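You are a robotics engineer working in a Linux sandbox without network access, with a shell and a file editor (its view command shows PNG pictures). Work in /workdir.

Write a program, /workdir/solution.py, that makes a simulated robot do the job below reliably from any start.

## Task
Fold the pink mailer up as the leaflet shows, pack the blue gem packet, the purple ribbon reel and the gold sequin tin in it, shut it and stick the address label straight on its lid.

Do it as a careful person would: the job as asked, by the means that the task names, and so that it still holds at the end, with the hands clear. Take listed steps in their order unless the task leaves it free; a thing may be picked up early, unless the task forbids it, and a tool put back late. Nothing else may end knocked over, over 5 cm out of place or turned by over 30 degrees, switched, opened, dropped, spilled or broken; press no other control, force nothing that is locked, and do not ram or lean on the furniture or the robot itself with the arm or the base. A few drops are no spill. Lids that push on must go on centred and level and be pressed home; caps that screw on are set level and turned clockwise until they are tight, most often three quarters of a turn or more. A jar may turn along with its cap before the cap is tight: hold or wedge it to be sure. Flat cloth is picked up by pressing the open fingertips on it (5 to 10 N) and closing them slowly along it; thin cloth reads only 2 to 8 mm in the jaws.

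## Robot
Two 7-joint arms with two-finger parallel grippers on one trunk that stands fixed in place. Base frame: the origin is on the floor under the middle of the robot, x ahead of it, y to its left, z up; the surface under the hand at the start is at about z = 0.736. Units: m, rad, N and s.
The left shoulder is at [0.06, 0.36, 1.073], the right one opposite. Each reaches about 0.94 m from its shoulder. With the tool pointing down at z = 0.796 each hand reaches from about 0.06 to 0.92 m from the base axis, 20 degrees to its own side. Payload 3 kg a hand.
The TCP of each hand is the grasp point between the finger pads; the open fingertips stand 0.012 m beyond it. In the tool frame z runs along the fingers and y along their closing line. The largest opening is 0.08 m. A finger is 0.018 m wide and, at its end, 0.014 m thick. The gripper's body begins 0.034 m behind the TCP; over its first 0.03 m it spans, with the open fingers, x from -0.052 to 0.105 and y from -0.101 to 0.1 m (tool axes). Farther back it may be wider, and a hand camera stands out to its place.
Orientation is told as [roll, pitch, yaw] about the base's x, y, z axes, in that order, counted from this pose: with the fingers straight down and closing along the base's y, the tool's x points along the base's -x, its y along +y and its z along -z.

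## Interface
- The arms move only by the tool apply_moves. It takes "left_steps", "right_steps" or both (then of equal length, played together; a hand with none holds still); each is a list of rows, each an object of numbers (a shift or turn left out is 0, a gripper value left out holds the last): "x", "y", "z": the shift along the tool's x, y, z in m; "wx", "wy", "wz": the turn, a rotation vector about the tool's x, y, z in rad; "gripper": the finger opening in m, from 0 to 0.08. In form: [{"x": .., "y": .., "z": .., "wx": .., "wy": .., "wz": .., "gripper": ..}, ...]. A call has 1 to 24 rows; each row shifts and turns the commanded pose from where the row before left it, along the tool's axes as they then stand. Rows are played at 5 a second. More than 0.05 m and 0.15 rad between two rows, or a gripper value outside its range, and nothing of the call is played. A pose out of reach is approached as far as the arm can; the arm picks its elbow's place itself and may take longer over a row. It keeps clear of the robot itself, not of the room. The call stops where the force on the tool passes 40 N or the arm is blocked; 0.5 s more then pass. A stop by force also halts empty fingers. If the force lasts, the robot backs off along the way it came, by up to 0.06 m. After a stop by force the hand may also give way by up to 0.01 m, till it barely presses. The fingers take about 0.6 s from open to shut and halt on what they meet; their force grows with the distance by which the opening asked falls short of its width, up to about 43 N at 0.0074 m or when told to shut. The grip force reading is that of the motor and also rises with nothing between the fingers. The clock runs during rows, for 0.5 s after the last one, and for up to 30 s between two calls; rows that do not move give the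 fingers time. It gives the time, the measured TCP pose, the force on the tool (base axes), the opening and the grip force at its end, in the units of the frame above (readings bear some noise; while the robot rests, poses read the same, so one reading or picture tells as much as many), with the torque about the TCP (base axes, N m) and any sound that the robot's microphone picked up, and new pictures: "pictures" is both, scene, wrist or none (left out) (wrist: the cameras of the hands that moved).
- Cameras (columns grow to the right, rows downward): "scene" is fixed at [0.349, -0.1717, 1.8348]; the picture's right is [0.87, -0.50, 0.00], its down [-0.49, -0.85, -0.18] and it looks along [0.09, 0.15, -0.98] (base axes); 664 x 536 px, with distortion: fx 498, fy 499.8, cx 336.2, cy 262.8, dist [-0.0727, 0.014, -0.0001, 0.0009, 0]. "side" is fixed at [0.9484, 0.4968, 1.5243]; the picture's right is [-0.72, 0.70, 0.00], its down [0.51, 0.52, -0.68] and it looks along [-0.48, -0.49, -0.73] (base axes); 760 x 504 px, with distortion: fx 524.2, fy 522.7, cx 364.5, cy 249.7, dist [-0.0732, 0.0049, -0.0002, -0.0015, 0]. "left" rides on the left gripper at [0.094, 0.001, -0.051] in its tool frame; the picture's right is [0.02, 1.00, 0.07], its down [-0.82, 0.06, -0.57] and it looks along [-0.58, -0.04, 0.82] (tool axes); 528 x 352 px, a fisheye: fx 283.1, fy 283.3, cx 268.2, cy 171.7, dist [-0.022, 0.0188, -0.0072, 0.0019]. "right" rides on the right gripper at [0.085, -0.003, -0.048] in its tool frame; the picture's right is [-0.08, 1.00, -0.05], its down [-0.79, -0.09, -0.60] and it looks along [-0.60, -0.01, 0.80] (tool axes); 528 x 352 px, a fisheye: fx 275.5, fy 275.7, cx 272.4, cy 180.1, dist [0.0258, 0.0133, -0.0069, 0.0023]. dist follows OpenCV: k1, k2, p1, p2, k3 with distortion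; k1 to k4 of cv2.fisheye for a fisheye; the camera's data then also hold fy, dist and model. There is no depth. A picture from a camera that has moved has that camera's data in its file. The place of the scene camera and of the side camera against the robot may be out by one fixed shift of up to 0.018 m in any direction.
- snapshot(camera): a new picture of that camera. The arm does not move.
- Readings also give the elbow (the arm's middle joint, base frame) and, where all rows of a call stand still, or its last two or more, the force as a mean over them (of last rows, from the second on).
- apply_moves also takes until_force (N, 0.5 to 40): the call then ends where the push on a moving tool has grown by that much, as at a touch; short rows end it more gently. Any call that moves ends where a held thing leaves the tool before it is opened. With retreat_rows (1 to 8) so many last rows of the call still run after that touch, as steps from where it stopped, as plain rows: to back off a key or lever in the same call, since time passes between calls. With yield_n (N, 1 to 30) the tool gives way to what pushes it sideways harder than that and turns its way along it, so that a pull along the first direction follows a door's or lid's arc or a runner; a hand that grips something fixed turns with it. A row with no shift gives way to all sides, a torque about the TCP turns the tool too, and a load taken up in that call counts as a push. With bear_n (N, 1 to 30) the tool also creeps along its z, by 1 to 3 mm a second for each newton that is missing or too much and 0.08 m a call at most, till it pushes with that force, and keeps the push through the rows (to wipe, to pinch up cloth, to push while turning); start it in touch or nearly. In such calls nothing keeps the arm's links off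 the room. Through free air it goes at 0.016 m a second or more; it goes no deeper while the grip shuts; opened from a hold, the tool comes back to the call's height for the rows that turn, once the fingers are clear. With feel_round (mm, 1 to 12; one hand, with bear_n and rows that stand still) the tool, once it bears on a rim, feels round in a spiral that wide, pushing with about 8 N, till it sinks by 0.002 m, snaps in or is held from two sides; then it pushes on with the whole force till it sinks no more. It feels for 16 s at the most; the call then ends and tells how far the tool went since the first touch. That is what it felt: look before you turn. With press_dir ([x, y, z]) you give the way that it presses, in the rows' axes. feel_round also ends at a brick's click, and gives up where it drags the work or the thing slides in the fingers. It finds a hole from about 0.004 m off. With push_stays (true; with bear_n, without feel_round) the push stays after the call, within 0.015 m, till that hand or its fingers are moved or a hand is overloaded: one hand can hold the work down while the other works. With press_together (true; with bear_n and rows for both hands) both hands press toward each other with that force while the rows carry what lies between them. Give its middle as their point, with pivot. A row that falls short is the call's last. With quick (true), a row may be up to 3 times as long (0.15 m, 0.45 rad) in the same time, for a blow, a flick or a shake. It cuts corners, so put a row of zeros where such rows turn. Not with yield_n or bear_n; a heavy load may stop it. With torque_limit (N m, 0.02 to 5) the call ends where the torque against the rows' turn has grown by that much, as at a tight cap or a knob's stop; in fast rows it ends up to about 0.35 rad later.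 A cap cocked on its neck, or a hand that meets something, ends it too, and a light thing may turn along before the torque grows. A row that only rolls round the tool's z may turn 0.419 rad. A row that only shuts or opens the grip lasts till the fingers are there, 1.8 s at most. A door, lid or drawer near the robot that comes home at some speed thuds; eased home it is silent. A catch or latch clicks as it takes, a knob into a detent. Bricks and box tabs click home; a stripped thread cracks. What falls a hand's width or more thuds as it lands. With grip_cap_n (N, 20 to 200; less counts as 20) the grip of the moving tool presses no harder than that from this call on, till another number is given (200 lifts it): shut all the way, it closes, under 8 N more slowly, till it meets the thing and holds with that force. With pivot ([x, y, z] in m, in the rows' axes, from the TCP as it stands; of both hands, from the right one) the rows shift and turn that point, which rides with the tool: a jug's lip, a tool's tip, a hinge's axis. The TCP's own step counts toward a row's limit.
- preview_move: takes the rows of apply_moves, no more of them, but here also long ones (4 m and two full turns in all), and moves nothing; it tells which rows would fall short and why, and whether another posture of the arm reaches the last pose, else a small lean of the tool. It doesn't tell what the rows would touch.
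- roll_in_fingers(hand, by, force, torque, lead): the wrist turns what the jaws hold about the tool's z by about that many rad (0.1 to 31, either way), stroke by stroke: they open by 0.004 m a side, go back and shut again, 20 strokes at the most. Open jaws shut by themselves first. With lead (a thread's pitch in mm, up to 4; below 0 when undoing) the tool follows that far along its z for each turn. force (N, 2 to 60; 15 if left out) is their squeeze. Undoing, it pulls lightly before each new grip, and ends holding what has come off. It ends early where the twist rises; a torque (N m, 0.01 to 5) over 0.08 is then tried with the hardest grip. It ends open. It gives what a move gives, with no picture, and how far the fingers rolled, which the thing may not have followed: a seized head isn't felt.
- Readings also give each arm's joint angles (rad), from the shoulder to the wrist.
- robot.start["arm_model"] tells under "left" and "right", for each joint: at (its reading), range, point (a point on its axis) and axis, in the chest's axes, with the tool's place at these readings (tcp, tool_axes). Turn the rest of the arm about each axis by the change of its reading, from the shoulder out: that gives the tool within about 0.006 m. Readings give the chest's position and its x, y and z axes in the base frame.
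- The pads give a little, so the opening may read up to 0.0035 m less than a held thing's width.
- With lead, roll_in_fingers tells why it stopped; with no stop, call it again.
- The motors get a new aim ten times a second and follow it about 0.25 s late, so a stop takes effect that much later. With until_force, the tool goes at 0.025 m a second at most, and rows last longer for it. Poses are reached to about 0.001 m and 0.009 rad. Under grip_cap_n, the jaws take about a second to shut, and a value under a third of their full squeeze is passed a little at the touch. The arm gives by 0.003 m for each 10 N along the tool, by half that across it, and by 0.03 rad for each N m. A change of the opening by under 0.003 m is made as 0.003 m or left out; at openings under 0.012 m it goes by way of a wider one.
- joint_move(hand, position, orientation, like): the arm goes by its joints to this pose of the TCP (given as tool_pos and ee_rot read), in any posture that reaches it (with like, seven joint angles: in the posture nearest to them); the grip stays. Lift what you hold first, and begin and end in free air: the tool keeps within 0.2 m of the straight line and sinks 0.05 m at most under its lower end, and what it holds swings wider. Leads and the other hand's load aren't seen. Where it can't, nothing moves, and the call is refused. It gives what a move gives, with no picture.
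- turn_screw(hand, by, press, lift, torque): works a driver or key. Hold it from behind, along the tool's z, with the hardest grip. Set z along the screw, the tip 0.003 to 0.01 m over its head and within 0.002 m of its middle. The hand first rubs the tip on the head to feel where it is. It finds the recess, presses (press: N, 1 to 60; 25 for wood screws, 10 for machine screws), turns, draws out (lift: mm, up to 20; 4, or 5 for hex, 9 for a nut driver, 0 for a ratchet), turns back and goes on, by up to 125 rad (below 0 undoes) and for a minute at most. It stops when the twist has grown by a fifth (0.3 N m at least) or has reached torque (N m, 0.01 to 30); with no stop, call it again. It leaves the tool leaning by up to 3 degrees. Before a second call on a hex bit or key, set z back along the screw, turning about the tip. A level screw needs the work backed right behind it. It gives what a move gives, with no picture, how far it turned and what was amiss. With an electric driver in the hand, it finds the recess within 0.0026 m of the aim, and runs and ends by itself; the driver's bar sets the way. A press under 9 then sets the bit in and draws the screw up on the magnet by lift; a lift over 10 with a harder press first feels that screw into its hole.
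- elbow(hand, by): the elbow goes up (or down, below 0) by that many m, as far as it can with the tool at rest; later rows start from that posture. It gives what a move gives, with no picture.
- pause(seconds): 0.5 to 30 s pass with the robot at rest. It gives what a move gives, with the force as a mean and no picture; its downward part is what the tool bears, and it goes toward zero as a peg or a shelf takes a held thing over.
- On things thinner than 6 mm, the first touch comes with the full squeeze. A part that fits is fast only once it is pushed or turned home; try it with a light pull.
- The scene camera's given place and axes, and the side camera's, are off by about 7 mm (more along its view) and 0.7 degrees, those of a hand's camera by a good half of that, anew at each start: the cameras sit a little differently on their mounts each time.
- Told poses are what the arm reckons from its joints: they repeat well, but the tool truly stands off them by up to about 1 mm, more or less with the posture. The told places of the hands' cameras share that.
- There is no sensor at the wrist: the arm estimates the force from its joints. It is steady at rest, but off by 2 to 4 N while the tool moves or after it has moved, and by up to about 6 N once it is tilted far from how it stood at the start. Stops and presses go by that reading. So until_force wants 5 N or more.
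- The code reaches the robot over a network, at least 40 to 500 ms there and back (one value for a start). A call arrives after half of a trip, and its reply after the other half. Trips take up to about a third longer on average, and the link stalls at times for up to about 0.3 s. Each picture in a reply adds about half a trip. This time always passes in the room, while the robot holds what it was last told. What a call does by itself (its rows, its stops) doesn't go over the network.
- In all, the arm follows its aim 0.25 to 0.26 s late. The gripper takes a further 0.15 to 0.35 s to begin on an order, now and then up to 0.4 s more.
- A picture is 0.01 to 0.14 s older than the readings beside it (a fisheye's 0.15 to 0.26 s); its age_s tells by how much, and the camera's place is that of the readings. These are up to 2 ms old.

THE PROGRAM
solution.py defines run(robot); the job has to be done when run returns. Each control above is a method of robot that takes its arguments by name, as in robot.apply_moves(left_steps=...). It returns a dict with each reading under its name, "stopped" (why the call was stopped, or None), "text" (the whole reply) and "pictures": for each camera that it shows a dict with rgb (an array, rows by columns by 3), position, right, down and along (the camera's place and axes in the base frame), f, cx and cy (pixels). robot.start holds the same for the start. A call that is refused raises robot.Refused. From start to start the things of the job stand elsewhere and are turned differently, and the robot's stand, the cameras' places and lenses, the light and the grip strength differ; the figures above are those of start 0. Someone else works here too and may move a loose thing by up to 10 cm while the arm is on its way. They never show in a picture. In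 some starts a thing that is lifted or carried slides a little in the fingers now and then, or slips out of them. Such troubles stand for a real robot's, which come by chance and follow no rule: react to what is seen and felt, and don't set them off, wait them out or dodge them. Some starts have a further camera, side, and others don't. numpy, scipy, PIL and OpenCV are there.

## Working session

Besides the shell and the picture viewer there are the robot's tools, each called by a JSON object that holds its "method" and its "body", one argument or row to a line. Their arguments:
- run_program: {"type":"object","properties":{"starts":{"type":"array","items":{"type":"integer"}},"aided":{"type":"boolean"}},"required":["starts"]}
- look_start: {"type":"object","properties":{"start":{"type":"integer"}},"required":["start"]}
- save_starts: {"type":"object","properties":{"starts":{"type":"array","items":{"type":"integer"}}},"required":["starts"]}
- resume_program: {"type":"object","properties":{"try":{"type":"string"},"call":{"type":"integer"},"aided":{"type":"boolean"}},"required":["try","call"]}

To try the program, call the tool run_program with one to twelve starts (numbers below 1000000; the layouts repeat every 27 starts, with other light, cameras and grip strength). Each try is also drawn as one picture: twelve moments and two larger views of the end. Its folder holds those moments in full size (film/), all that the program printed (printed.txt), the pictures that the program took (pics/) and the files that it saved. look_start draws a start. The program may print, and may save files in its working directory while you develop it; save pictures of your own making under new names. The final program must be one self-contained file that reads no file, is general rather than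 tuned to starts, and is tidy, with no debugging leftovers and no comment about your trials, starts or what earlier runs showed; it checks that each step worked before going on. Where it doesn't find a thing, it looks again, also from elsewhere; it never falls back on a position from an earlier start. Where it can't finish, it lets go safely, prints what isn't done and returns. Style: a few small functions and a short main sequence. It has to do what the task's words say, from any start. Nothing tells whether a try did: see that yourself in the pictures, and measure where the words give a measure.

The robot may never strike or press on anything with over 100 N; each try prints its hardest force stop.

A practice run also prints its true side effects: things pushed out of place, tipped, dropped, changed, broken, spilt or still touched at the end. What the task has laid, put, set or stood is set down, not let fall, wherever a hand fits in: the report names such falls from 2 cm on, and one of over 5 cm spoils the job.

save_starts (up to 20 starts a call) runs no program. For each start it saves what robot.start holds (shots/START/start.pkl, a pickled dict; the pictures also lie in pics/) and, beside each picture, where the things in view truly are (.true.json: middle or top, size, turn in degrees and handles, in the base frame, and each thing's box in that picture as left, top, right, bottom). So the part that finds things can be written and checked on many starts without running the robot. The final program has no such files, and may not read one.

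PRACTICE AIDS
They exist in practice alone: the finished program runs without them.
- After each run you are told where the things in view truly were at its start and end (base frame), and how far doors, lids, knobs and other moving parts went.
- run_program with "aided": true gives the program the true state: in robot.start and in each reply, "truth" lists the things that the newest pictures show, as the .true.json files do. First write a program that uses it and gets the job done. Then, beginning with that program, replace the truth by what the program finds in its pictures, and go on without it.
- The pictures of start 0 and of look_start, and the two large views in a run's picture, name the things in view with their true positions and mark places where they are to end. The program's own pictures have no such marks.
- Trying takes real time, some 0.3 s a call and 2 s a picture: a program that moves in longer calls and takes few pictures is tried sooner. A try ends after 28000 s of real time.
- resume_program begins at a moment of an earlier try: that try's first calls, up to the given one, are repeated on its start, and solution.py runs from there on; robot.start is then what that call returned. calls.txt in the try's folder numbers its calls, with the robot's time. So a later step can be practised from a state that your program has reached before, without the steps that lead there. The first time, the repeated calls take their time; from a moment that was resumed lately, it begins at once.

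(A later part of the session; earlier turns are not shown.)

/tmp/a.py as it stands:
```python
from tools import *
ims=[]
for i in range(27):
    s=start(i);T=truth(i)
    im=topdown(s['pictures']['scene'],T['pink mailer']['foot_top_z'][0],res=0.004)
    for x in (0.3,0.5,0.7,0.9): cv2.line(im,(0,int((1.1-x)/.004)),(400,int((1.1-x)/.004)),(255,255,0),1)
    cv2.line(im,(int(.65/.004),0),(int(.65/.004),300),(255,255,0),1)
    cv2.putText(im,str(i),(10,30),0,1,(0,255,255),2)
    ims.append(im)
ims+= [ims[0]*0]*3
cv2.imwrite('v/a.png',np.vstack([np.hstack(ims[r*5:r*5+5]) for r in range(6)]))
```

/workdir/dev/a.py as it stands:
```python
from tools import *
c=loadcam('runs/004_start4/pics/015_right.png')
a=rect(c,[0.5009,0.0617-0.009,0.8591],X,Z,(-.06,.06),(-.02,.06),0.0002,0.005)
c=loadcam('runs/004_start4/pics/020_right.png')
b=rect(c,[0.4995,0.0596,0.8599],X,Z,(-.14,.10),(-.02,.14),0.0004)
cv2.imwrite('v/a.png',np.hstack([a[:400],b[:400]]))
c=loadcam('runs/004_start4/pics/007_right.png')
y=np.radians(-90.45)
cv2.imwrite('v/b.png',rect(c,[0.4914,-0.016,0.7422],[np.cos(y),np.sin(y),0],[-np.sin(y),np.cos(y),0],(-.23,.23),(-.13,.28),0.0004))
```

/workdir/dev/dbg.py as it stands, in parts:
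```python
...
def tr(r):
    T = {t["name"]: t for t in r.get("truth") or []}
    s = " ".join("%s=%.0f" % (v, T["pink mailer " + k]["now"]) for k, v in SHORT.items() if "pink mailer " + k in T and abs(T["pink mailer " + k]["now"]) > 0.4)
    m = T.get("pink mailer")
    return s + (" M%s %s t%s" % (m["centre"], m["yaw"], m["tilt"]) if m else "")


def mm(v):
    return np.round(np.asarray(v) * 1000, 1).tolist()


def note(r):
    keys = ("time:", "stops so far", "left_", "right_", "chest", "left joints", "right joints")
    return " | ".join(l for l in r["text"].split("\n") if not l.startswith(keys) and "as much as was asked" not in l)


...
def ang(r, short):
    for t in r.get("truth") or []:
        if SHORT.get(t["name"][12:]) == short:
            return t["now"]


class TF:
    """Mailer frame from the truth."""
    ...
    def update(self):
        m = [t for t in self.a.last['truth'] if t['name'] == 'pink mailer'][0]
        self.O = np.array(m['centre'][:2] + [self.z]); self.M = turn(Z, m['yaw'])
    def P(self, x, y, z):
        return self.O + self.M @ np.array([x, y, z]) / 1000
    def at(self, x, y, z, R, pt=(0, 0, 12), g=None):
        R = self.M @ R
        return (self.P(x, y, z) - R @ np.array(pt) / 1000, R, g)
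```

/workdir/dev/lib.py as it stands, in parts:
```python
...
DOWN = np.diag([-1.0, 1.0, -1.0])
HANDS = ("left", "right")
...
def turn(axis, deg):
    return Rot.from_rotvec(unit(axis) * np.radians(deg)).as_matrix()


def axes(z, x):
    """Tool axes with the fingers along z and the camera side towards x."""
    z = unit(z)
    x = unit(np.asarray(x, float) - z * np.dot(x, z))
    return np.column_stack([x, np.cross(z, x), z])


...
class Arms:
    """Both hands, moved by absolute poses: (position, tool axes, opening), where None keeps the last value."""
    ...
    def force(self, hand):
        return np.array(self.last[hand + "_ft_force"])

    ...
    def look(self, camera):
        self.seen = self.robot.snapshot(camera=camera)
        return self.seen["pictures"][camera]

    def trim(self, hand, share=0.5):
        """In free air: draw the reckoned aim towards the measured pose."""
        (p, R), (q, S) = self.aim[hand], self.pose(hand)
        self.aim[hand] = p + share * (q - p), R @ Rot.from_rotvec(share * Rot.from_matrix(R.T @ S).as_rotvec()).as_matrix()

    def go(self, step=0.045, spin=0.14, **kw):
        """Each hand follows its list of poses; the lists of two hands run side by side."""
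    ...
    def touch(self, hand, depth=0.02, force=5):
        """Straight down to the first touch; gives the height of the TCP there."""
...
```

```bash
cd /workdir; cat > dev/e6.py <<'E'

def run(robot):
    a = Arms(robot); f = TF(a); at = f.at
    a.go(left=[(f.P(-100, 0, 200), axes(-Z, Y), 0.08)], right=(f.P(150, -130, 150), DOWN, 0.0))
    a.look('right')
    RL = turn(Y, -8) @ axes(-Z, -X)
    A = (axes(-Z, X), (-9, 0, 12), 0.0)
    a.go(right=[at(228, 25, 60, *A)])
    a.go(left=[at(-120, 0, 30, RL, (9, 0, 12), 0.06), at(-120, 0, 10, RL, (9, 0, 12))])
    z = a.touch('left')
    a.go(left=[(None,)] * 5, bear_n=20, push_stays=True)
    R, pt, g = A
    for r0, r1 in [(60, 57), (59, 56), (58, 55)]:
        f.update()
        a.go(right=[(a.aim['right'][0] + .03 * Z,), at(228, 25, 40, R, pt, g), at(228, 25, 6, R, pt)])
        z = a.touch('right')
        z0 = (z - at(228, 25, 0, R, pt)[0][2]) * 1000
        def arc(th, r=None, c=152.5, lean=0):
            t = np.radians(th); r = r or r0 + (r1 - r0) * min(th, 30) / 30
            return at(c + r * np.cos(t), 25, z0 + r * np.sin(t), turn(Y, lean) @ R, pt)
        a.go(right=[at(218, 25, z0, R, pt)] + [arc(t) for t in np.linspace(0, 30, 9)], step=0.005)
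        print(r0, r1, round(z0, 1), a.force('right'), tr(a.last))
        if ang(a.last, 'Ri') > 8:
            break
    for th in (45, 60, 75, 90):
        a.go(right=[arc(th, r1 - (th - 30) / 8)], step=0.005)
        print(th, a.force('right'), tr(a.last))
    def off(top):
        a.go(right=[arc(t, 50) for t in range(top, 89, -15)] + [at(225, 25, 20, R, pt)], step=0.015); print('   off', a.force('right'), tr(a.last))
        a.last = robot.pause(seconds=10); print('   10s', tr(a.last))
    off(90)
    for top in (90, 120, 150):
        a.go(right=[arc(t, 48, lean=20) for t in range(45, top + 1, 15)], step=0.01)
        print(top, a.force('right'), tr(a.last))
        off(top)
    a.last = robot.pause(seconds=30); print('   40s', tr(a.last))
    a.go(right=[at(300, 0, 120, axes(-Z, X))])
    a.look('right')
E
dev/mk dbg.py e6.py
```

```text
(no output)
```

{"method": "run_program", "body": {
  "starts": [15],
  "aided": true
}}

```text
start 15: the program ran to its end; ended at 127 s after 30 calls; force stops 1, the hardest at 40 N; side effects: the hand isn't clear of kit box; picture: runs/015_start15/film.png
truly, at the start (base frame, m): pink mailer middle [0.526, -0.018, 0.74], turned -92.0 degrees; blue gem packet middle [0.582, 0.26, 0.748], turned -102.0 degrees; pink mailer inside top [0.53, -0.018, 0.742], turned -92.0 degrees; purple ribbon reel middle [0.324, 0.202, 0.747], turned 98.0 degrees; gold sequin tin middle [0.605, -0.264, 0.746], turned -97.0 degrees; address label middle [0.654, -0.375, 0.814], turned -94.0 degrees; label feeder middle [0.702, -0.379, 0.776], turned -94.0 degrees; pink mailer left inner wall middle [0.532, 0.168, 0.74], turned to -0.0 degrees (shut 90.0, open 0.0); pink mailer left wall top middle [0.531, 0.135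, 0.74], turned to -0.0 degrees (shut 90.0, open 0.0); pink mailer left outer wall middle [0.53, 0.101, 0.74], turned to -0.0 degrees (shut 90.0, open 0.0); pink mailer right inner wall middle [0.521, -0.204, 0.74], turned to -0.0 degrees (shut 90.0, open 0.0); pink mailer left back ear middle [0.61, 0.087, 0.74], turned to 0.0 degrees (shut 90.0, open 0.0); pink mailer left front ear middle [0.449, 0.092, 0.74], turned to -0.0 degrees (shut 90.0, open 0.0); pink mailer right wall top middle [0.522, -0.171, 0.74], turned to -0.0 degrees (shut 90.0, open 0.0); pink mailer right back ear middle [0.604, -0.128, 0.74], turned to 0.0 degrees (shut 90.0, open 0.0); pink mailer right outer wall middle [0.523, -0.137, 0.74], turned to -0.0 degrees (shut 90.0, open 0.0)
truly, at the end (base frame, m): pink mailer middle [0.533, 0.029, 0.74], turned -93.0 degrees; blue gem packet middle [0.582, 0.28, 0.748], turned -97.0 degrees; pink mailer inside top [0.537, 0.029, 0.742], turned -93.0 degrees; purple ribbon reel middle [0.324, 0.202, 0.747], turned 98.0 degrees; gold sequin tin middle [0.605, -0.264, 0.746], turned -97.0 degrees; address label middle [0.654, -0.375, 0.814], turned -94.0 degrees; pink mailer left outer wall middle [0.539, 0.148, 0.74], turned to 0.1 degrees (shut 90.0, open 0.0); pink mailer left front ear middle [0.458, 0.14, 0.741], turned to 1.3 degrees (shut 90.0, open 0.0); pink mailer left wall top middle [0.54, 0.182, 0.74], turned to 0.5 degrees (shut 90.0, open 0.0); pink mailer left back ear middle [0.619, 0.133, 0.741], turned to 1.3 degrees (shut 90.0, open 0.0); pink mailer front wall middle [0.452, 0.033, 0.74], turned to 0.0 degrees (shut 90.0, open 0.0); pink mailer back wall middle [0.615, 0.025, 0.74], turned to -0.0 degrees (shut 90.0, open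 0.0); pink mailer left inner wall middle [0.542, 0.215, 0.741], turned to 0.4 degrees (shut 90.0, open 0.0); pink mailer left lid wing middle [0.7, 0.121, 0.741], turned to 1.3 degrees (shut 90.0, open 0.0); pink mailer lid middle [0.696, 0.021, 0.74], turned to 0.0 degrees (shut 90.0, open 0.0); pink mailer right outer wall middle [0.528, -0.088, 0.751], turned to 20.8 degrees (shut 90.0, open 0.0)
truly, parts that move: pink mailer left inner wall turns from 90 (shut) to 0 (open) degrees: -0 at the start, -0 to 0.4 on the way, 0.4 at the end; pink mailer left wall top turns from 90 (shut) to 0 (open) degrees: -0 at the start, -0 to 0.6 on the way, 0.5 at the end; pink mailer left outer wall turns from 90 (shut) to 0 (open) degrees: -0 at the start, -0 to 5.2 on the way, 0.1 at the end; pink mailer right inner wall turns from 90 (shut) to 0 (open) degrees: -0 at the start, -0 to 72.7 on the way, 36.6 at the end; pink mailer left back ear turns from 90 (shut) to 0 (open) degrees: 0 at the start, 0 to 4.8 on the way, 1.3 at the end; pink mailer left front ear turns from 90 (shut) to 0 (open) degrees: -0 at the start, -0 to 4.9 on the way, 1.3 at the end; pink mailer right wall top turns from 90 (shut) to 0 (open) degrees: -0 at the start, -0 to 14.8 on the way, 1.4 at the end; pink mailer right back ear turns from 90 (shut) to 0 (open) degrees: 0 at the start, 0 to 0 on the way, 0 at the end
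60 57 0.4 [ 1.2  0.2 -0.1] Ro=1 Rt=1 M[0.527, -0.019, 0.74] -92.0 t0
59 56 0.5 [-2.2 -7.5  2.8] Rt=15 Ri=19 M[0.527, -0.018, 0.74] -92.0 t0
45 [-5. -7.  8.] Rt=10 Ri=39 M[0.527, -0.018, 0.74] -92.0 t0
60 [ 1.5 -1.4 -0.1] Rt=11 Ri=55 M[0.527, -0.018, 0.74] -92.0 t0
75 [0.  0.6 2.1] Rt=12 Ri=68 M[0.527, -0.018, 0.74] -92.0 t0
90 [ 0.1  1.5 -1.5] Ro=10 Rt=10 Ri=73 M[0.527, -0.018, 0.74] -92.0 t0
   off [-0.8  0.5  0.8] Ro=1 Rt=1 Ri=36 M[0.527, -0.018, 0.74] -92.0 t0
   10s Ro=1 Rt=1 Ri=36 M[0.527, -0.018, 0.74] -92.0 t0
90 [-2.  -1.5  1.1] lfe=5 lbe=5 Lo=5 Ro=14 Rt=6 Ri=55 M[0.527, -0.018, 0.748] -92.0 t5
   off [1.4 1.1 0.3] lfe=1 lbe=1 Ro=1 Rt=1 Ri=36 M[0.527, -0.019, 0.74] -92.0 t0
   10s lfe=1 lbe=1 Ro=1 Rt=1 Ri=36 M[0.527, -0.019, 0.74] -92.0 t0
120 [ 0.5 -1.1 -0.3] lfe=2 lbe=2 Lo=2 Ro=44 Rt=2 Ri=37 M[0.527, -0.019, 0.744] -92.0 t2
   off [-0.5  1.2 -0.5] lfe=1 lbe=1 Ro=19 Rt=1 Ri=36 M[0.527, -0.019, 0.74] -92.0 t0
   10s lfe=1 lbe=1 Ro=19 Rt=1 Ri=36 M[0.528, -0.019, 0.74] -92.0 t0
  ! t=80 stopped in row 15 (left hand): the force on the tool passed its limit at 40 N (the readings are from after the stop); the commanded pose is now the measured one
150 [-0.7  2.1 -0.7] lfe=1 lbe=1 Lt=1 Ro=30 Rt=2 Ri=39 M[0.532, 0.006, 0.741] -92.0 t0
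   off [-3.   0.4  1.6] lfe=1 lbe=1 Lt=0 Ro=21 Rt=1 Ri=37 M[0.533, 0.029, 0.74] -93.0 t0
   10s lfe=1 lbe=1 Lt=0 Ro=21 Rt=1 Ri=37 M[0.533, 0.029, 0.74] -93.0 t0
   40s lfe=1 lbe=1 Lt=0 Ro=21 Rt=1 Ri=37 M[0.533, 0.029, 0.74] -93.0 t0
```

```bash
cd /workdir; head -20 runs/015_start15/calls.txt | tr '\n' ';'; cat > dev/e7.py <<'E'

def run(robot):
    a = Arms(robot); f = TF(a, 0.7393); at = f.at
    R, pt, g = (axes(-Z, X), (-9, 0, 12), 0.0)
    def arc(th, r=48, c=154, lean=0):
        t = np.radians(th)
        return at(c + r * np.cos(t), 25, 3 + r * np.sin(t), turn(Y, lean) @ R, pt)
    low = 90
    for top in (110, 130, 150, 165, 175):
        a.go(right=[arc(t, lean=10) for t in list(range(low, top, 15)) + [top]], step=0.01)
        print(top, a.force('right'), tr(a.last))
        low = int(top * 0.42)
        a.go(right=[arc(t, lean=10) for t in list(range(top, low, -15)) + [low]], step=0.015); print('   off', a.force('right'), tr(a.last))
    a.go(right=[at(230, 25, 60, R, pt)]); print('   off', a.force('right'), tr(a.last))
E
dev/mk dbg.py e7.py
```

```text
1 3.1 s apply_moves;2 3.3 s snapshot;3 6.3 s apply_moves;4 8.0 s apply_moves;5 10.4 s apply_moves;6 12.1 s apply_moves;7 13.6 s apply_moves;8 15.7 s apply_moves;9 18.8 s apply_moves;10 20.1 s apply_moves;11 22.1 s apply_moves;12 25.2 s apply_moves;13 26.5 s apply_moves;14 27.9 s apply_moves;15 29.2 s apply_moves;16 30.5 s apply_moves;17 32.6 s apply_moves;18 43.4 s pause;19 46.1 s apply_moves;20 48.8 s apply_moves;
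```

{"method": "resume_program", "body": {
  "try": "015_start15",
  "call": 16,
  "aided": true
}}

```text
start 15: the program ran to its end; ended at 59 s after 11 calls; force stops 0; side effects: kit box left side is still touched; picture: runs/016_start15/film.png
truly, at the start (base frame, m): pink mailer middle [0.526, -0.018, 0.74], turned -92.0 degrees; blue gem packet middle [0.582, 0.26, 0.748], turned -102.0 degrees; pink mailer inside top [0.53, -0.018, 0.742], turned -92.0 degrees; purple ribbon reel middle [0.324, 0.202, 0.747], turned 98.0 degrees; gold sequin tin middle [0.605, -0.264, 0.746], turned -97.0 degrees; address label middle [0.654, -0.375, 0.814], turned -94.0 degrees; label feeder middle [0.702, -0.379, 0.776], turned -94.0 degrees; pink mailer left inner wall middle [0.532, 0.168, 0.74], turned to -0.0 degrees (shut 90.0, open 0.0); pink mailer left wall top middle [0.531, 0.135, 0.74], turned to -0.0 degrees (shut 90.0, open 0.0); pink mailer left outer wall middle [0.53, 0.101, 0.74], turned to -0.0 degrees (shut 90.0, open 0.0); pink mailer right inner wall middle [0.521, -0.204, 0.74], turned to -0.0 degrees (shut 90.0, open 0.0); pink mailer left back ear middle [0.61, 0.087, 0.74], turned to 0.0 degrees (shut 90.0, open 0.0); pink mailer left front ear middle [0.449, 0.092, 0.74], turned to -0.0 degrees (shut 90.0, open 0.0); pink mailer right wall top middle [0.522, -0.171, 0.74], turned to -0.0 degrees (shut 90.0, open 0.0); pink mailer right back ear middle [0.604, -0.128, 0.74], turned to 0.0 degrees (shut 90.0, open 0.0); pink mailer right outer wall middle [0.523, -0.137, 0.74], turned to -0.0 degrees (shut 90.0, open 0.0)
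truly, at the end (base frame, m): pink mailer middle [0.527, -0.019, 0.74], turned -92.0 degrees; blue gem packet middle [0.582, 0.26, 0.748], turned -102.0 degrees; pink mailer inside top [0.531, -0.019, 0.742], turned -92.0 degrees; purple ribbon reel middle [0.324, 0.202, 0.747], turned 98.0 degrees; gold sequin tin middle [0.605, -0.264, 0.746], turned -97.0 degrees; address label middle [0.654, -0.375, 0.814], turned -94.0 degrees; pink mailer left outer wall middle [0.531, 0.1, 0.74], turned to -0.0 degrees (shut 90.0, open 0.0); pink mailer left wall top middle [0.532, 0.134, 0.74], turned to 0.2 degrees (shut 90.0, open 0.0); pink mailer left inner wall middle [0.533, 0.167, 0.74], turned to -0.0 degrees (shut 90.0, open 0.0); pink mailer left back ear middle [0.611, 0.087, 0.74], turned to 0.0 degrees (shut 90.0, open 0.0); pink mailer left front ear middle [0.45, 0.091, 0.74], turned to 0.0 degrees (shut 90.0, open 0.0); pink mailer right inner wall middle [0.523, -0.171, 0.771], turned to 87.0 degrees (shut 90.0, open 0.0); pink mailer right wall top middle [0.523, -0.171, 0.741], turned to 9.7 degrees (shut 90.0, open 0.0); pink mailer front wall middle [0.446, -0.016, 0.74], turned to 0.0 degrees (shut 90.0, open 0.0); pink mailer back wall middle [0.61, -0.021, 0.74], turned to -0.0 degrees (shut 90.0, open 0.0); pink mailer right outer wall middle [0.524, -0.138, 0.74], turned to 0.0 degrees (shut 90.0, open 0.0)
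truly, parts that move: pink mailer left inner wall turns from 90 (shut) to 0 (open) degrees: -0 at the start, -0 to -0 on the way, -0 at the end; pink mailer left wall top turns from 90 (shut) to 0 (open) degrees: -0 at the start, -0 to 0.2 on the way, 0.2 at the end; pink mailer left outer wall turns from 90 (shut) to 0 (open) degrees: -0 at the start, -0 to -0 on the way, -0 at the end; pink mailer right inner wall turns from 90 (shut) to 0 (open) degrees: -0 at the start, -0 to 154.6 on the way, 87 at the end; pink mailer left back ear turns from 90 (shut) to 0 (open) degrees: 0 at the start, 0 to 0 on the way, 0 at the end; pink mailer left front ear turns from 90 (shut) to 0 (open) degrees: -0 at the start, -0 to -0 on the way, 0 at the end; pink mailer right wall top turns from 90 (shut) to 0 (open) degrees: -0 at the start, -0 to 25.8 on the way, 9.7 at the end; pink mailer right back ear turns from 90 (shut) to 0 (open) degrees: 0 at the start, 0 to 0 on the way, 0 at the end
110 [-0.9 -0.9  0.3] Ro=6 Rt=12 Ri=100 M[0.527, -0.018, 0.74] -92.0 t0
   off [-1.2  1.6  0.9] Ro=1 Rt=2 Ri=54 M[0.527, -0.018, 0.74] -92.0 t0
130 [ 0.5 -1.3  2.6] Ro=4 Rt=10 Ri=124 M[0.527, -0.018, 0.74] -92.0 t0
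   off [-0.6  1.3  1.2] Ro=1 Rt=1 Ri=63 M[0.527, -0.018, 0.74] -92.0 t0
150 [-0.3 -1.  -0.4] Ro=3 Rt=9 Ri=144 M[0.527, -0.018, 0.74] -92.0 t0
   off [-1.7  0.6 -0.8] Ro=1 Rt=1 Ri=74 M[0.527, -0.018, 0.74] -92.0 t0
165 [0.6 0.  2.4] Ro=1 Rt=13 Ri=155 M[0.527, -0.019, 0.74] -92.0 t0
   off [-1.4  2.2 -0.4] Ro=1 Rt=1 Ri=82 M[0.527, -0.019, 0.74] -92.0 t0
175 [-2.5 -1.   5.6] Rt=26 Ri=154 M[0.527, -0.019, 0.74] -92.0 t0
   off [-0.2  2.4  1.3] Rt=10 Ri=87 M[0.527, -0.019, 0.74] -92.0 t0
   off [-1.   0.6 -1.2] Rt=10 Ri=87 M[0.527, -0.019, 0.74] -92.0 t0
```

```bash
cd /workdir; cat > dev/e7.py <<'E'

def run(robot):
    a = Arms(robot); f = TF(a, 0.7393); at = f.at
    R, pt, g = (axes(-Z, X), (-9, 0, 12), 0.0)
    def arc(th, r=48, c=154, lean=0):
        t = np.radians(th)
        return at(c + r * np.cos(t), 25, 3 + r * np.sin(t), turn(Y, lean) @ R, pt)
    low = 90
    for top, wait in ((125, 0), (125, 0), (125, 0), (125, 5), (125, 30), (125, 90), (165, 0), (165, 0), (165, 10), (165, 30)):
        a.go(right=[arc(t, lean=10) for t in list(range(low, top, 15)) + [top]], step=0.015)
        for k in range(0, wait, 30):
            a.last = robot.pause(seconds=min(wait, 30))
        s = tr(a.last).split('M')[0]
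        low = 50
        a.go(right=[arc(t, lean=10) for t in list(range(top, low, -15)) + [low]], step=0.015); print(top, wait, s, '   off', tr(a.last).split('M')[0])
    for k in range(3):
        a.last = robot.pause(seconds=30); print(tr(a.last))
E
dev/mk dbg.py e7.py
```

```text
(no output)
```

{"method": "resume_program", "body": {
  "try": "015_start15",
  "call": 16,
  "aided": true
}}

```text
start 15: the program ran to its end; ended at 336 s after 30 calls; force stops 0; side effects: kit box left side is still touched; picture: runs/017_start15/film.png
truly, at the start (base frame, m): pink mailer middle [0.526, -0.018, 0.74], turned -92.0 degrees; blue gem packet middle [0.582, 0.26, 0.748], turned -102.0 degrees; pink mailer inside top [0.53, -0.018, 0.742], turned -92.0 degrees; purple ribbon reel middle [0.324, 0.202, 0.747], turned 98.0 degrees; gold sequin tin middle [0.605, -0.264, 0.746], turned -97.0 degrees; address label middle [0.654, -0.375, 0.814], turned -94.0 degrees; label feeder middle [0.702, -0.379, 0.776], turned -94.0 degrees; pink mailer left inner wall middle [0.532, 0.168, 0.74], turned to -0.0 degrees (shut 90.0, open 0.0); pink mailer left wall top middle [0.531, 0.135, 0.74], turned to -0.0 degrees (shut 90.0, open 0.0); pink mailer left outer wall middle [0.53, 0.101, 0.74], turned to -0.0 degrees (shut 90.0, open 0.0); pink mailer right inner wall middle [0.521, -0.204, 0.74], turned to -0.0 degrees (shut 90.0, open 0.0); pink mailer left back ear middle [0.61, 0.087, 0.74], turned to 0.0 degrees (shut 90.0, open 0.0); pink mailer left front ear middle [0.449, 0.092, 0.74], turned to -0.0 degrees (shut 90.0, open 0.0); pink mailer right wall top middle [0.522, -0.171, 0.74], turned to -0.0 degrees (shut 90.0, open 0.0);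 pink mailer right back ear middle [0.604, -0.128, 0.74], turned to 0.0 degrees (shut 90.0, open 0.0); pink mailer right outer wall middle [0.523, -0.137, 0.74], turned to -0.0 degrees (shut 90.0, open 0.0)
truly, at the end (base frame, m): pink mailer middle [0.528, -0.019, 0.74], turned -92.0 degrees; blue gem packet middle [0.582, 0.26, 0.748], turned -102.0 degrees; pink mailer inside top [0.532, -0.019, 0.742], turned -92.0 degrees; purple ribbon reel middle [0.324, 0.202, 0.747], turned 98.0 degrees; gold sequin tin middle [0.605, -0.264, 0.746], turned -97.0 degrees; address label middle [0.654, -0.375, 0.814], turned -94.0 degrees; pink mailer left outer wall middle [0.531, 0.1, 0.74], turned to -0.0 degrees (shut 90.0, open 0.0); pink mailer left wall top middle [0.532, 0.133, 0.74], turned to 0.2 degrees (shut 90.0, open 0.0); pink mailer right inner wall middle [0.523, -0.173, 0.77], turned to 92.6 degrees (shut 90.0, open 0.0); pink mailer right wall top middle [0.523, -0.172, 0.74], turned to 1.4 degrees (shut 90.0, open 0.0); pink mailer left inner wall middle [0.533, 0.166, 0.74], turned to -0.0 degrees (shut 90.0, open 0.0); pink mailer left back ear middle [0.612, 0.086, 0.74], turned to 0.0 degrees (shut 90.0, open 0.0); pink mailer left front ear middle [0.45, 0.09, 0.74], turned to 0.0 degrees (shut 90.0, open 0.0); pink mailer right outer wall middle [0.524, -0.138, 0.74], turned to 0.0 degrees (shut 90.0, open 0.0); pink mailer right back ear middle [0.605, -0.129, 0.74], turned to -0.0 degrees (shut 90.0, open 0.0); pink mailer front wall middle [0.446, -0.017, 0.74], turned to 0.0 degrees (shut 90.0, open 0.0)
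truly, parts that move: pink mailer left inner wall turns from 90 (shut) to 0 (open) degrees: -0 at the start, -0 to -0 on the way, -0 at the end; pink mailer left wall top turns from 90 (shut) to 0 (open) degrees: -0 at the start, -0 to 0.2 on the way, 0.2 at the end; pink mailer left outer wall turns from 90 (shut) to 0 (open) degrees: -0 at the start, -0 to -0 on the way, -0 at the end; pink mailer right inner wall turns from 90 (shut) to 0 (open) degrees: -0 at the start, -0 to 154.7 on the way, 92.6 at the end; pink mailer left back ear turns from 90 (shut) to 0 (open) degrees: 0 at the start, 0 to 0 on the way, 0 at the end; pink mailer left front ear turns from 90 (shut) to 0 (open) degrees: -0 at the start, -0 to -0 on the way, 0 at the end; pink mailer right wall top turns from 90 (shut) to 0 (open) degrees: -0 at the start, -0 to 12.6 on the way, 1.4 at the end; pink mailer right back ear turns from 90 (shut) to 0 (open) degrees: 0 at the start, 0 to 0 on the way, -0 at the end
125 0 Ro=5 Rt=12 Ri=116     off Ro=1 Rt=1 Ri=59 
125 0 Ro=4 Rt=9 Ri=119     off Ro=1 Rt=1 Ri=62 
125 0 Ro=4 Rt=8 Ri=120     off Ro=1 Rt=1 Ri=65 
125 5 Ro=4 Rt=8 Ri=120     off Ro=1 Rt=1 Ri=70 
125 30 Ro=3 Rt=7 Ri=121     off Ro=1 Rt=1 Ri=72 
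125 90 Ro=3 Rt=7 Ri=121     off Ro=1 Rt=1 Ri=72 
165 0 Rt=12 Ri=155     off Rt=1 Ri=81 
165 0 Rt=12 Ri=155     off Rt=1 Ri=85 
165 10 Rt=12 Ri=155     off Rt=2 Ri=92 
165 30 Rt=12 Ri=155     off Rt=2 Ri=93 
Rt=2 Ri=93 M[0.528, -0.019, 0.74] -92.0 t0
Rt=2 Ri=93 M[0.528, -0.019, 0.74] -92.0 t0
Rt=1 Ri=93 M[0.528, -0.019, 0.74] -92.0 t0
```

```bash
cd /workdir
cat >> dev/dbg.py <<'E'


class Spy:
    """Logs every call of the robot."""
    def __init__(self, robot):
        self._r, self.start, self.Refused = robot, robot.start, robot.Refused
        self._f = open("log.pkl", "wb")
        self._dump("start", {}, robot.start)
    def _dump(self, name, kw, r):
        import pickle
        pickle.dump((name, kw, {k: v for k, v in r.items() if k != "pictures"}), self._f); self._f.flush()
    def __getattr__(self, name):
        def call(**kw):
            r = getattr(self._r, name)(**kw)
            self._dump(name, kw, r)
            return r
        return call


_init = Arms.__init__
Arms.__init__ = lambda self, robot: _init(self, robot if hasattr(robot, "mock") else Spy(robot))
E
cat > dev/e8.py <<'E'

def run(robot):
    a = Arms(robot)
    rng = np.random.default_rng(1)
    for i in range(40):
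        kw = {}
        for h, s in (('left', 1), ('right', -1)):
            p = np.array([rng.uniform(.35, .62), s * rng.uniform(.17, .3), rng.uniform(.95, 1.0)])
            d = np.radians(rng.uniform(20, 190)) * s
            R = turn([-np.sin(d), np.cos(d), 0], rng.uniform(0, 75)) @ turn(Z, -s * rng.uniform(-60, 140)) @ DOWN
            if i % 8 == 7:
                p, R = np.array([.5, s * .2, .95]), DOWN
            kw[h] = (p, R)
        a.go(**kw)
        if note(a.last):
            for h in HANDS: a.trim(h, 1)
        if i % 8 == 7:
            print(a.last['left_joint angles'], a.last['right_joint angles'])
        if i in (3, 7):
            a.look('scene'); a.look('side')
    print(robot.preview_move(left_steps=[dict(y=-0.3)]))
E
sed -i 's/n\[:260\]/n[:170]/' dev/dbg.py; dev/mk dbg.py e8.py
```

```text
(no output)
```

{"method": "run_program", "body": {
  "starts": [6]
}}

```text
start 6: the program ran to its end; ended at 127 s after 45 calls; force stops 0; side effects: none; picture: runs/018_start6/film.png
truly, at the start (base frame, m): pink mailer middle [0.555, 0.057, 0.744], turned -159.0 degrees; blue gem packet middle [0.532, 0.376, 0.751], turned 179.0 degrees; pink mailer inside top [0.556, 0.053, 0.746], turned -159.0 degrees; purple ribbon reel middle [0.636, 0.303, 0.751], turned -22.0 degrees; gold sequin tin middle [0.451, -0.402, 0.751], turned 130.0 degrees; address label middle [0.543, -0.385, 0.818], turned -99.0 degrees; pink mailer tuck flap middle [0.64, -0.166, 0.744], turned to -0.0 degrees (shut 90.0, open 0.0); pink mailer lid middle [0.612, -0.095, 0.744], turned to -0.0 degrees (shut 90.0, open 0.0); pink mailer right lid wing middle [0.52, -0.13, 0.744], turned to 0.0 degrees (shut 90.0, open 0.0); pink mailer left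 lid wing middle [0.705, -0.059, 0.744], turned to 0.0 degrees (shut 90.0, open 0.0); pink mailer left front ear middle [0.626, 0.171, 0.744], turned to -0.0 degrees (shut 90.0, open 0.0); label feeder middle [0.591, -0.392, 0.78], turned -99.0 degrees; pink mailer back wall middle [0.584, -0.02, 0.744], turned to -0.0 degrees (shut 90.0, open 0.0); pink mailer front wall middle [0.526, 0.134, 0.744], turned to 0.0 degrees (shut 90.0, open 0.0); pink mailer right back ear middle [0.483, -0.056, 0.744], turned to 0.0 degrees (shut 90.0, open 0.0); pink mailer left back ear middle [0.684, 0.02, 0.744], turned to 0.0 degrees (shut 90.0, open 0.0)
truly, at the end (base frame, m): pink mailer middle [0.555, 0.057, 0.744], turned -159.0 degrees; blue gem packet middle [0.532, 0.376, 0.751], turned 179.0 degrees; pink mailer inside top [0.556, 0.053, 0.746], turned -159.0 degrees; purple ribbon reel middle [0.636, 0.303, 0.751], turned -22.0 degrees; gold sequin tin middle [0.451, -0.402, 0.751], turned 130.0 degrees; address label middle [0.543, -0.385, 0.818], turned -99.0 degrees; pink mailer front wall middle [0.526, 0.134, 0.744], turned to 0.0 degrees (shut 90.0, open 0.0); pink mailer right lid wing middle [0.52, -0.13, 0.744], turned to 0.0 degrees (shut 90.0, open 0.0); pink mailer right front ear middle [0.426, 0.094, 0.744], turned to -0.0 degrees (shut 90.0, open 0.0); pink mailer left front ear middle [0.626, 0.171, 0.744], turned to -0.0 degrees (shut 90.0, open 0.0); pink mailer tuck flap middle [0.64, -0.166, 0.744], turned to -0.0 degrees (shut 90.0, open 0.0); pink mailer right back ear middle [0.483, -0.056, 0.744], turned to 0.0 degrees (shut 90.0, open 0.0); pink mailer lid middle [0.612, -0.095, 0.744], turned to -0.0 degrees (shut 90.0, open 0.0); label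 feeder middle [0.591, -0.392, 0.78], turned -99.0 degrees; pink mailer right outer wall middle [0.443, 0.015, 0.744], turned to -0.0 degrees (shut 90.0, open 0.0); pink mailer left outer wall middle [0.666, 0.1, 0.744], turned to -0.0 degrees (shut 90.0, open 0.0)
truly, parts that move: pink mailer tuck flap turns from 90 (shut) to 0 (open) degrees: -0 at the start, -0 to -0 on the way, -0 at the end; pink mailer lid turns from 90 (shut) to 0 (open) degrees: -0 at the start, -0 to -0 on the way, -0 at the end; pink mailer right lid wing turns from 90 (shut) to 0 (open) degrees: 0 at the start, 0 to 0 on the way, 0 at the end; pink mailer left lid wing turns from 90 (shut) to 0 (open) degrees: 0 at the start, 0 to 0 on the way, 0 at the end; pink mailer left front ear turns from 90 (shut) to 0 (open) degrees: -0 at the start, -0 to -0 on the way, -0 at the end; pink mailer back wall turns from 90 (shut) to 0 (open) degrees: -0 at the start, -0 to -0 on the way, -0 at the end; pink mailer front wall turns from 90 (shut) to 0 (open) degrees: 0 at the start, 0 to 0 on the way, 0 at the end; pink mailer right back ear turns from 90 (shut) to 0 (open) degrees: 0 at the start, 0 to 0 on the way, 0 at the end
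far as the arm can: row 6 (row 6: joint 4 at its end (1 is at the shoulder); short by 0.013 m and 0.122 rad)
[-0.862, -0.15, 1.222, 2.478, 0.213, 0.717, 0.197] [-1.143, -0.654, 1.487, 2.423, 0.826, 0.955, -0.276]
  ! t=102 the right forearm leant on something, up to 40 N | stopped in row 17 (right hand): the arm was blocked (forearm on something outside); the commanded pose is now the measu
  ! t=103 the right forearm leant on something, up to 71 N | hardest press of base, trunk or arm so far: 70 N | stopped in row 2 (right hand): the arm was blocked (forearm on somet
  ! t=105 the right forearm leant on something, up to 43 N | hardest press of base, trunk or arm so far: 70 N | stopped in row 3 (right hand): the arm was blocked (forearm on somet
  ! t=107 the right forearm leant on something, up to 80 N | hardest press of base, trunk or arm so far: 79 N | stopped in row 2 (right hand): the arm was blocked (forearm on somet
  ! t=110 hardest press of base, trunk or arm so far: 79 N
[-1.178, -0.75, 1.491, 2.407, 0.908, 1.04, -0.293] [-1.906, 0.079, 2.25, 2.475, -0.096, 0.719, 0.421]
  ! t=112 hardest press of base, trunk or arm so far: 79 N
  ! t=114 the right forearm leant on something, up to 45 N | hardest press of base, trunk or arm so far: 79 N | stopped in row 3 (right hand): the arm was blocked (forearm on somet
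  ! t=115 the right forearm leant on something, up to 18 N | hardest press of base, trunk or arm so far: 79 N | stopped in row 3 (right hand): the arm was blocked (forearm on somet
  ! t=117 the right forearm leant on something, up to 43 N | hardest press of base, trunk or arm so far: 79 N | stopped in row 2 (right hand): the arm was blocked (forearm on somet
  ! t=119 the right forearm leant on something, up to 41 N | hardest press of base, trunk or arm so far: 79 N | stopped in row 2 (right hand): the arm was blocked (forearm on somet
  ! t=121 the right forearm leant on something, up to 29 N | hardest press of base, trunk or arm so far: 79 N | stopped in row 3 (right hand): the arm was blocked (forearm on somet
  ! t=124 the right forearm leant on something, up to 49 N | hardest press of base, trunk or arm so far: 79 N | stopped in row 5 (right hand): the arm was blocked (forearm on somet
  ! t=126 hardest press of base, trunk or arm so far: 79 N
[-1.162, -0.621, 1.496, 2.423, 0.798, 0.953, -0.22] [-2.0, 0.072, 2.346, 2.478, -0.075, 0.712, 0.401]
{'stopped': None, 'text': 'every row is in reach', 'every row is in reach': '', 'pictures': {}}
```

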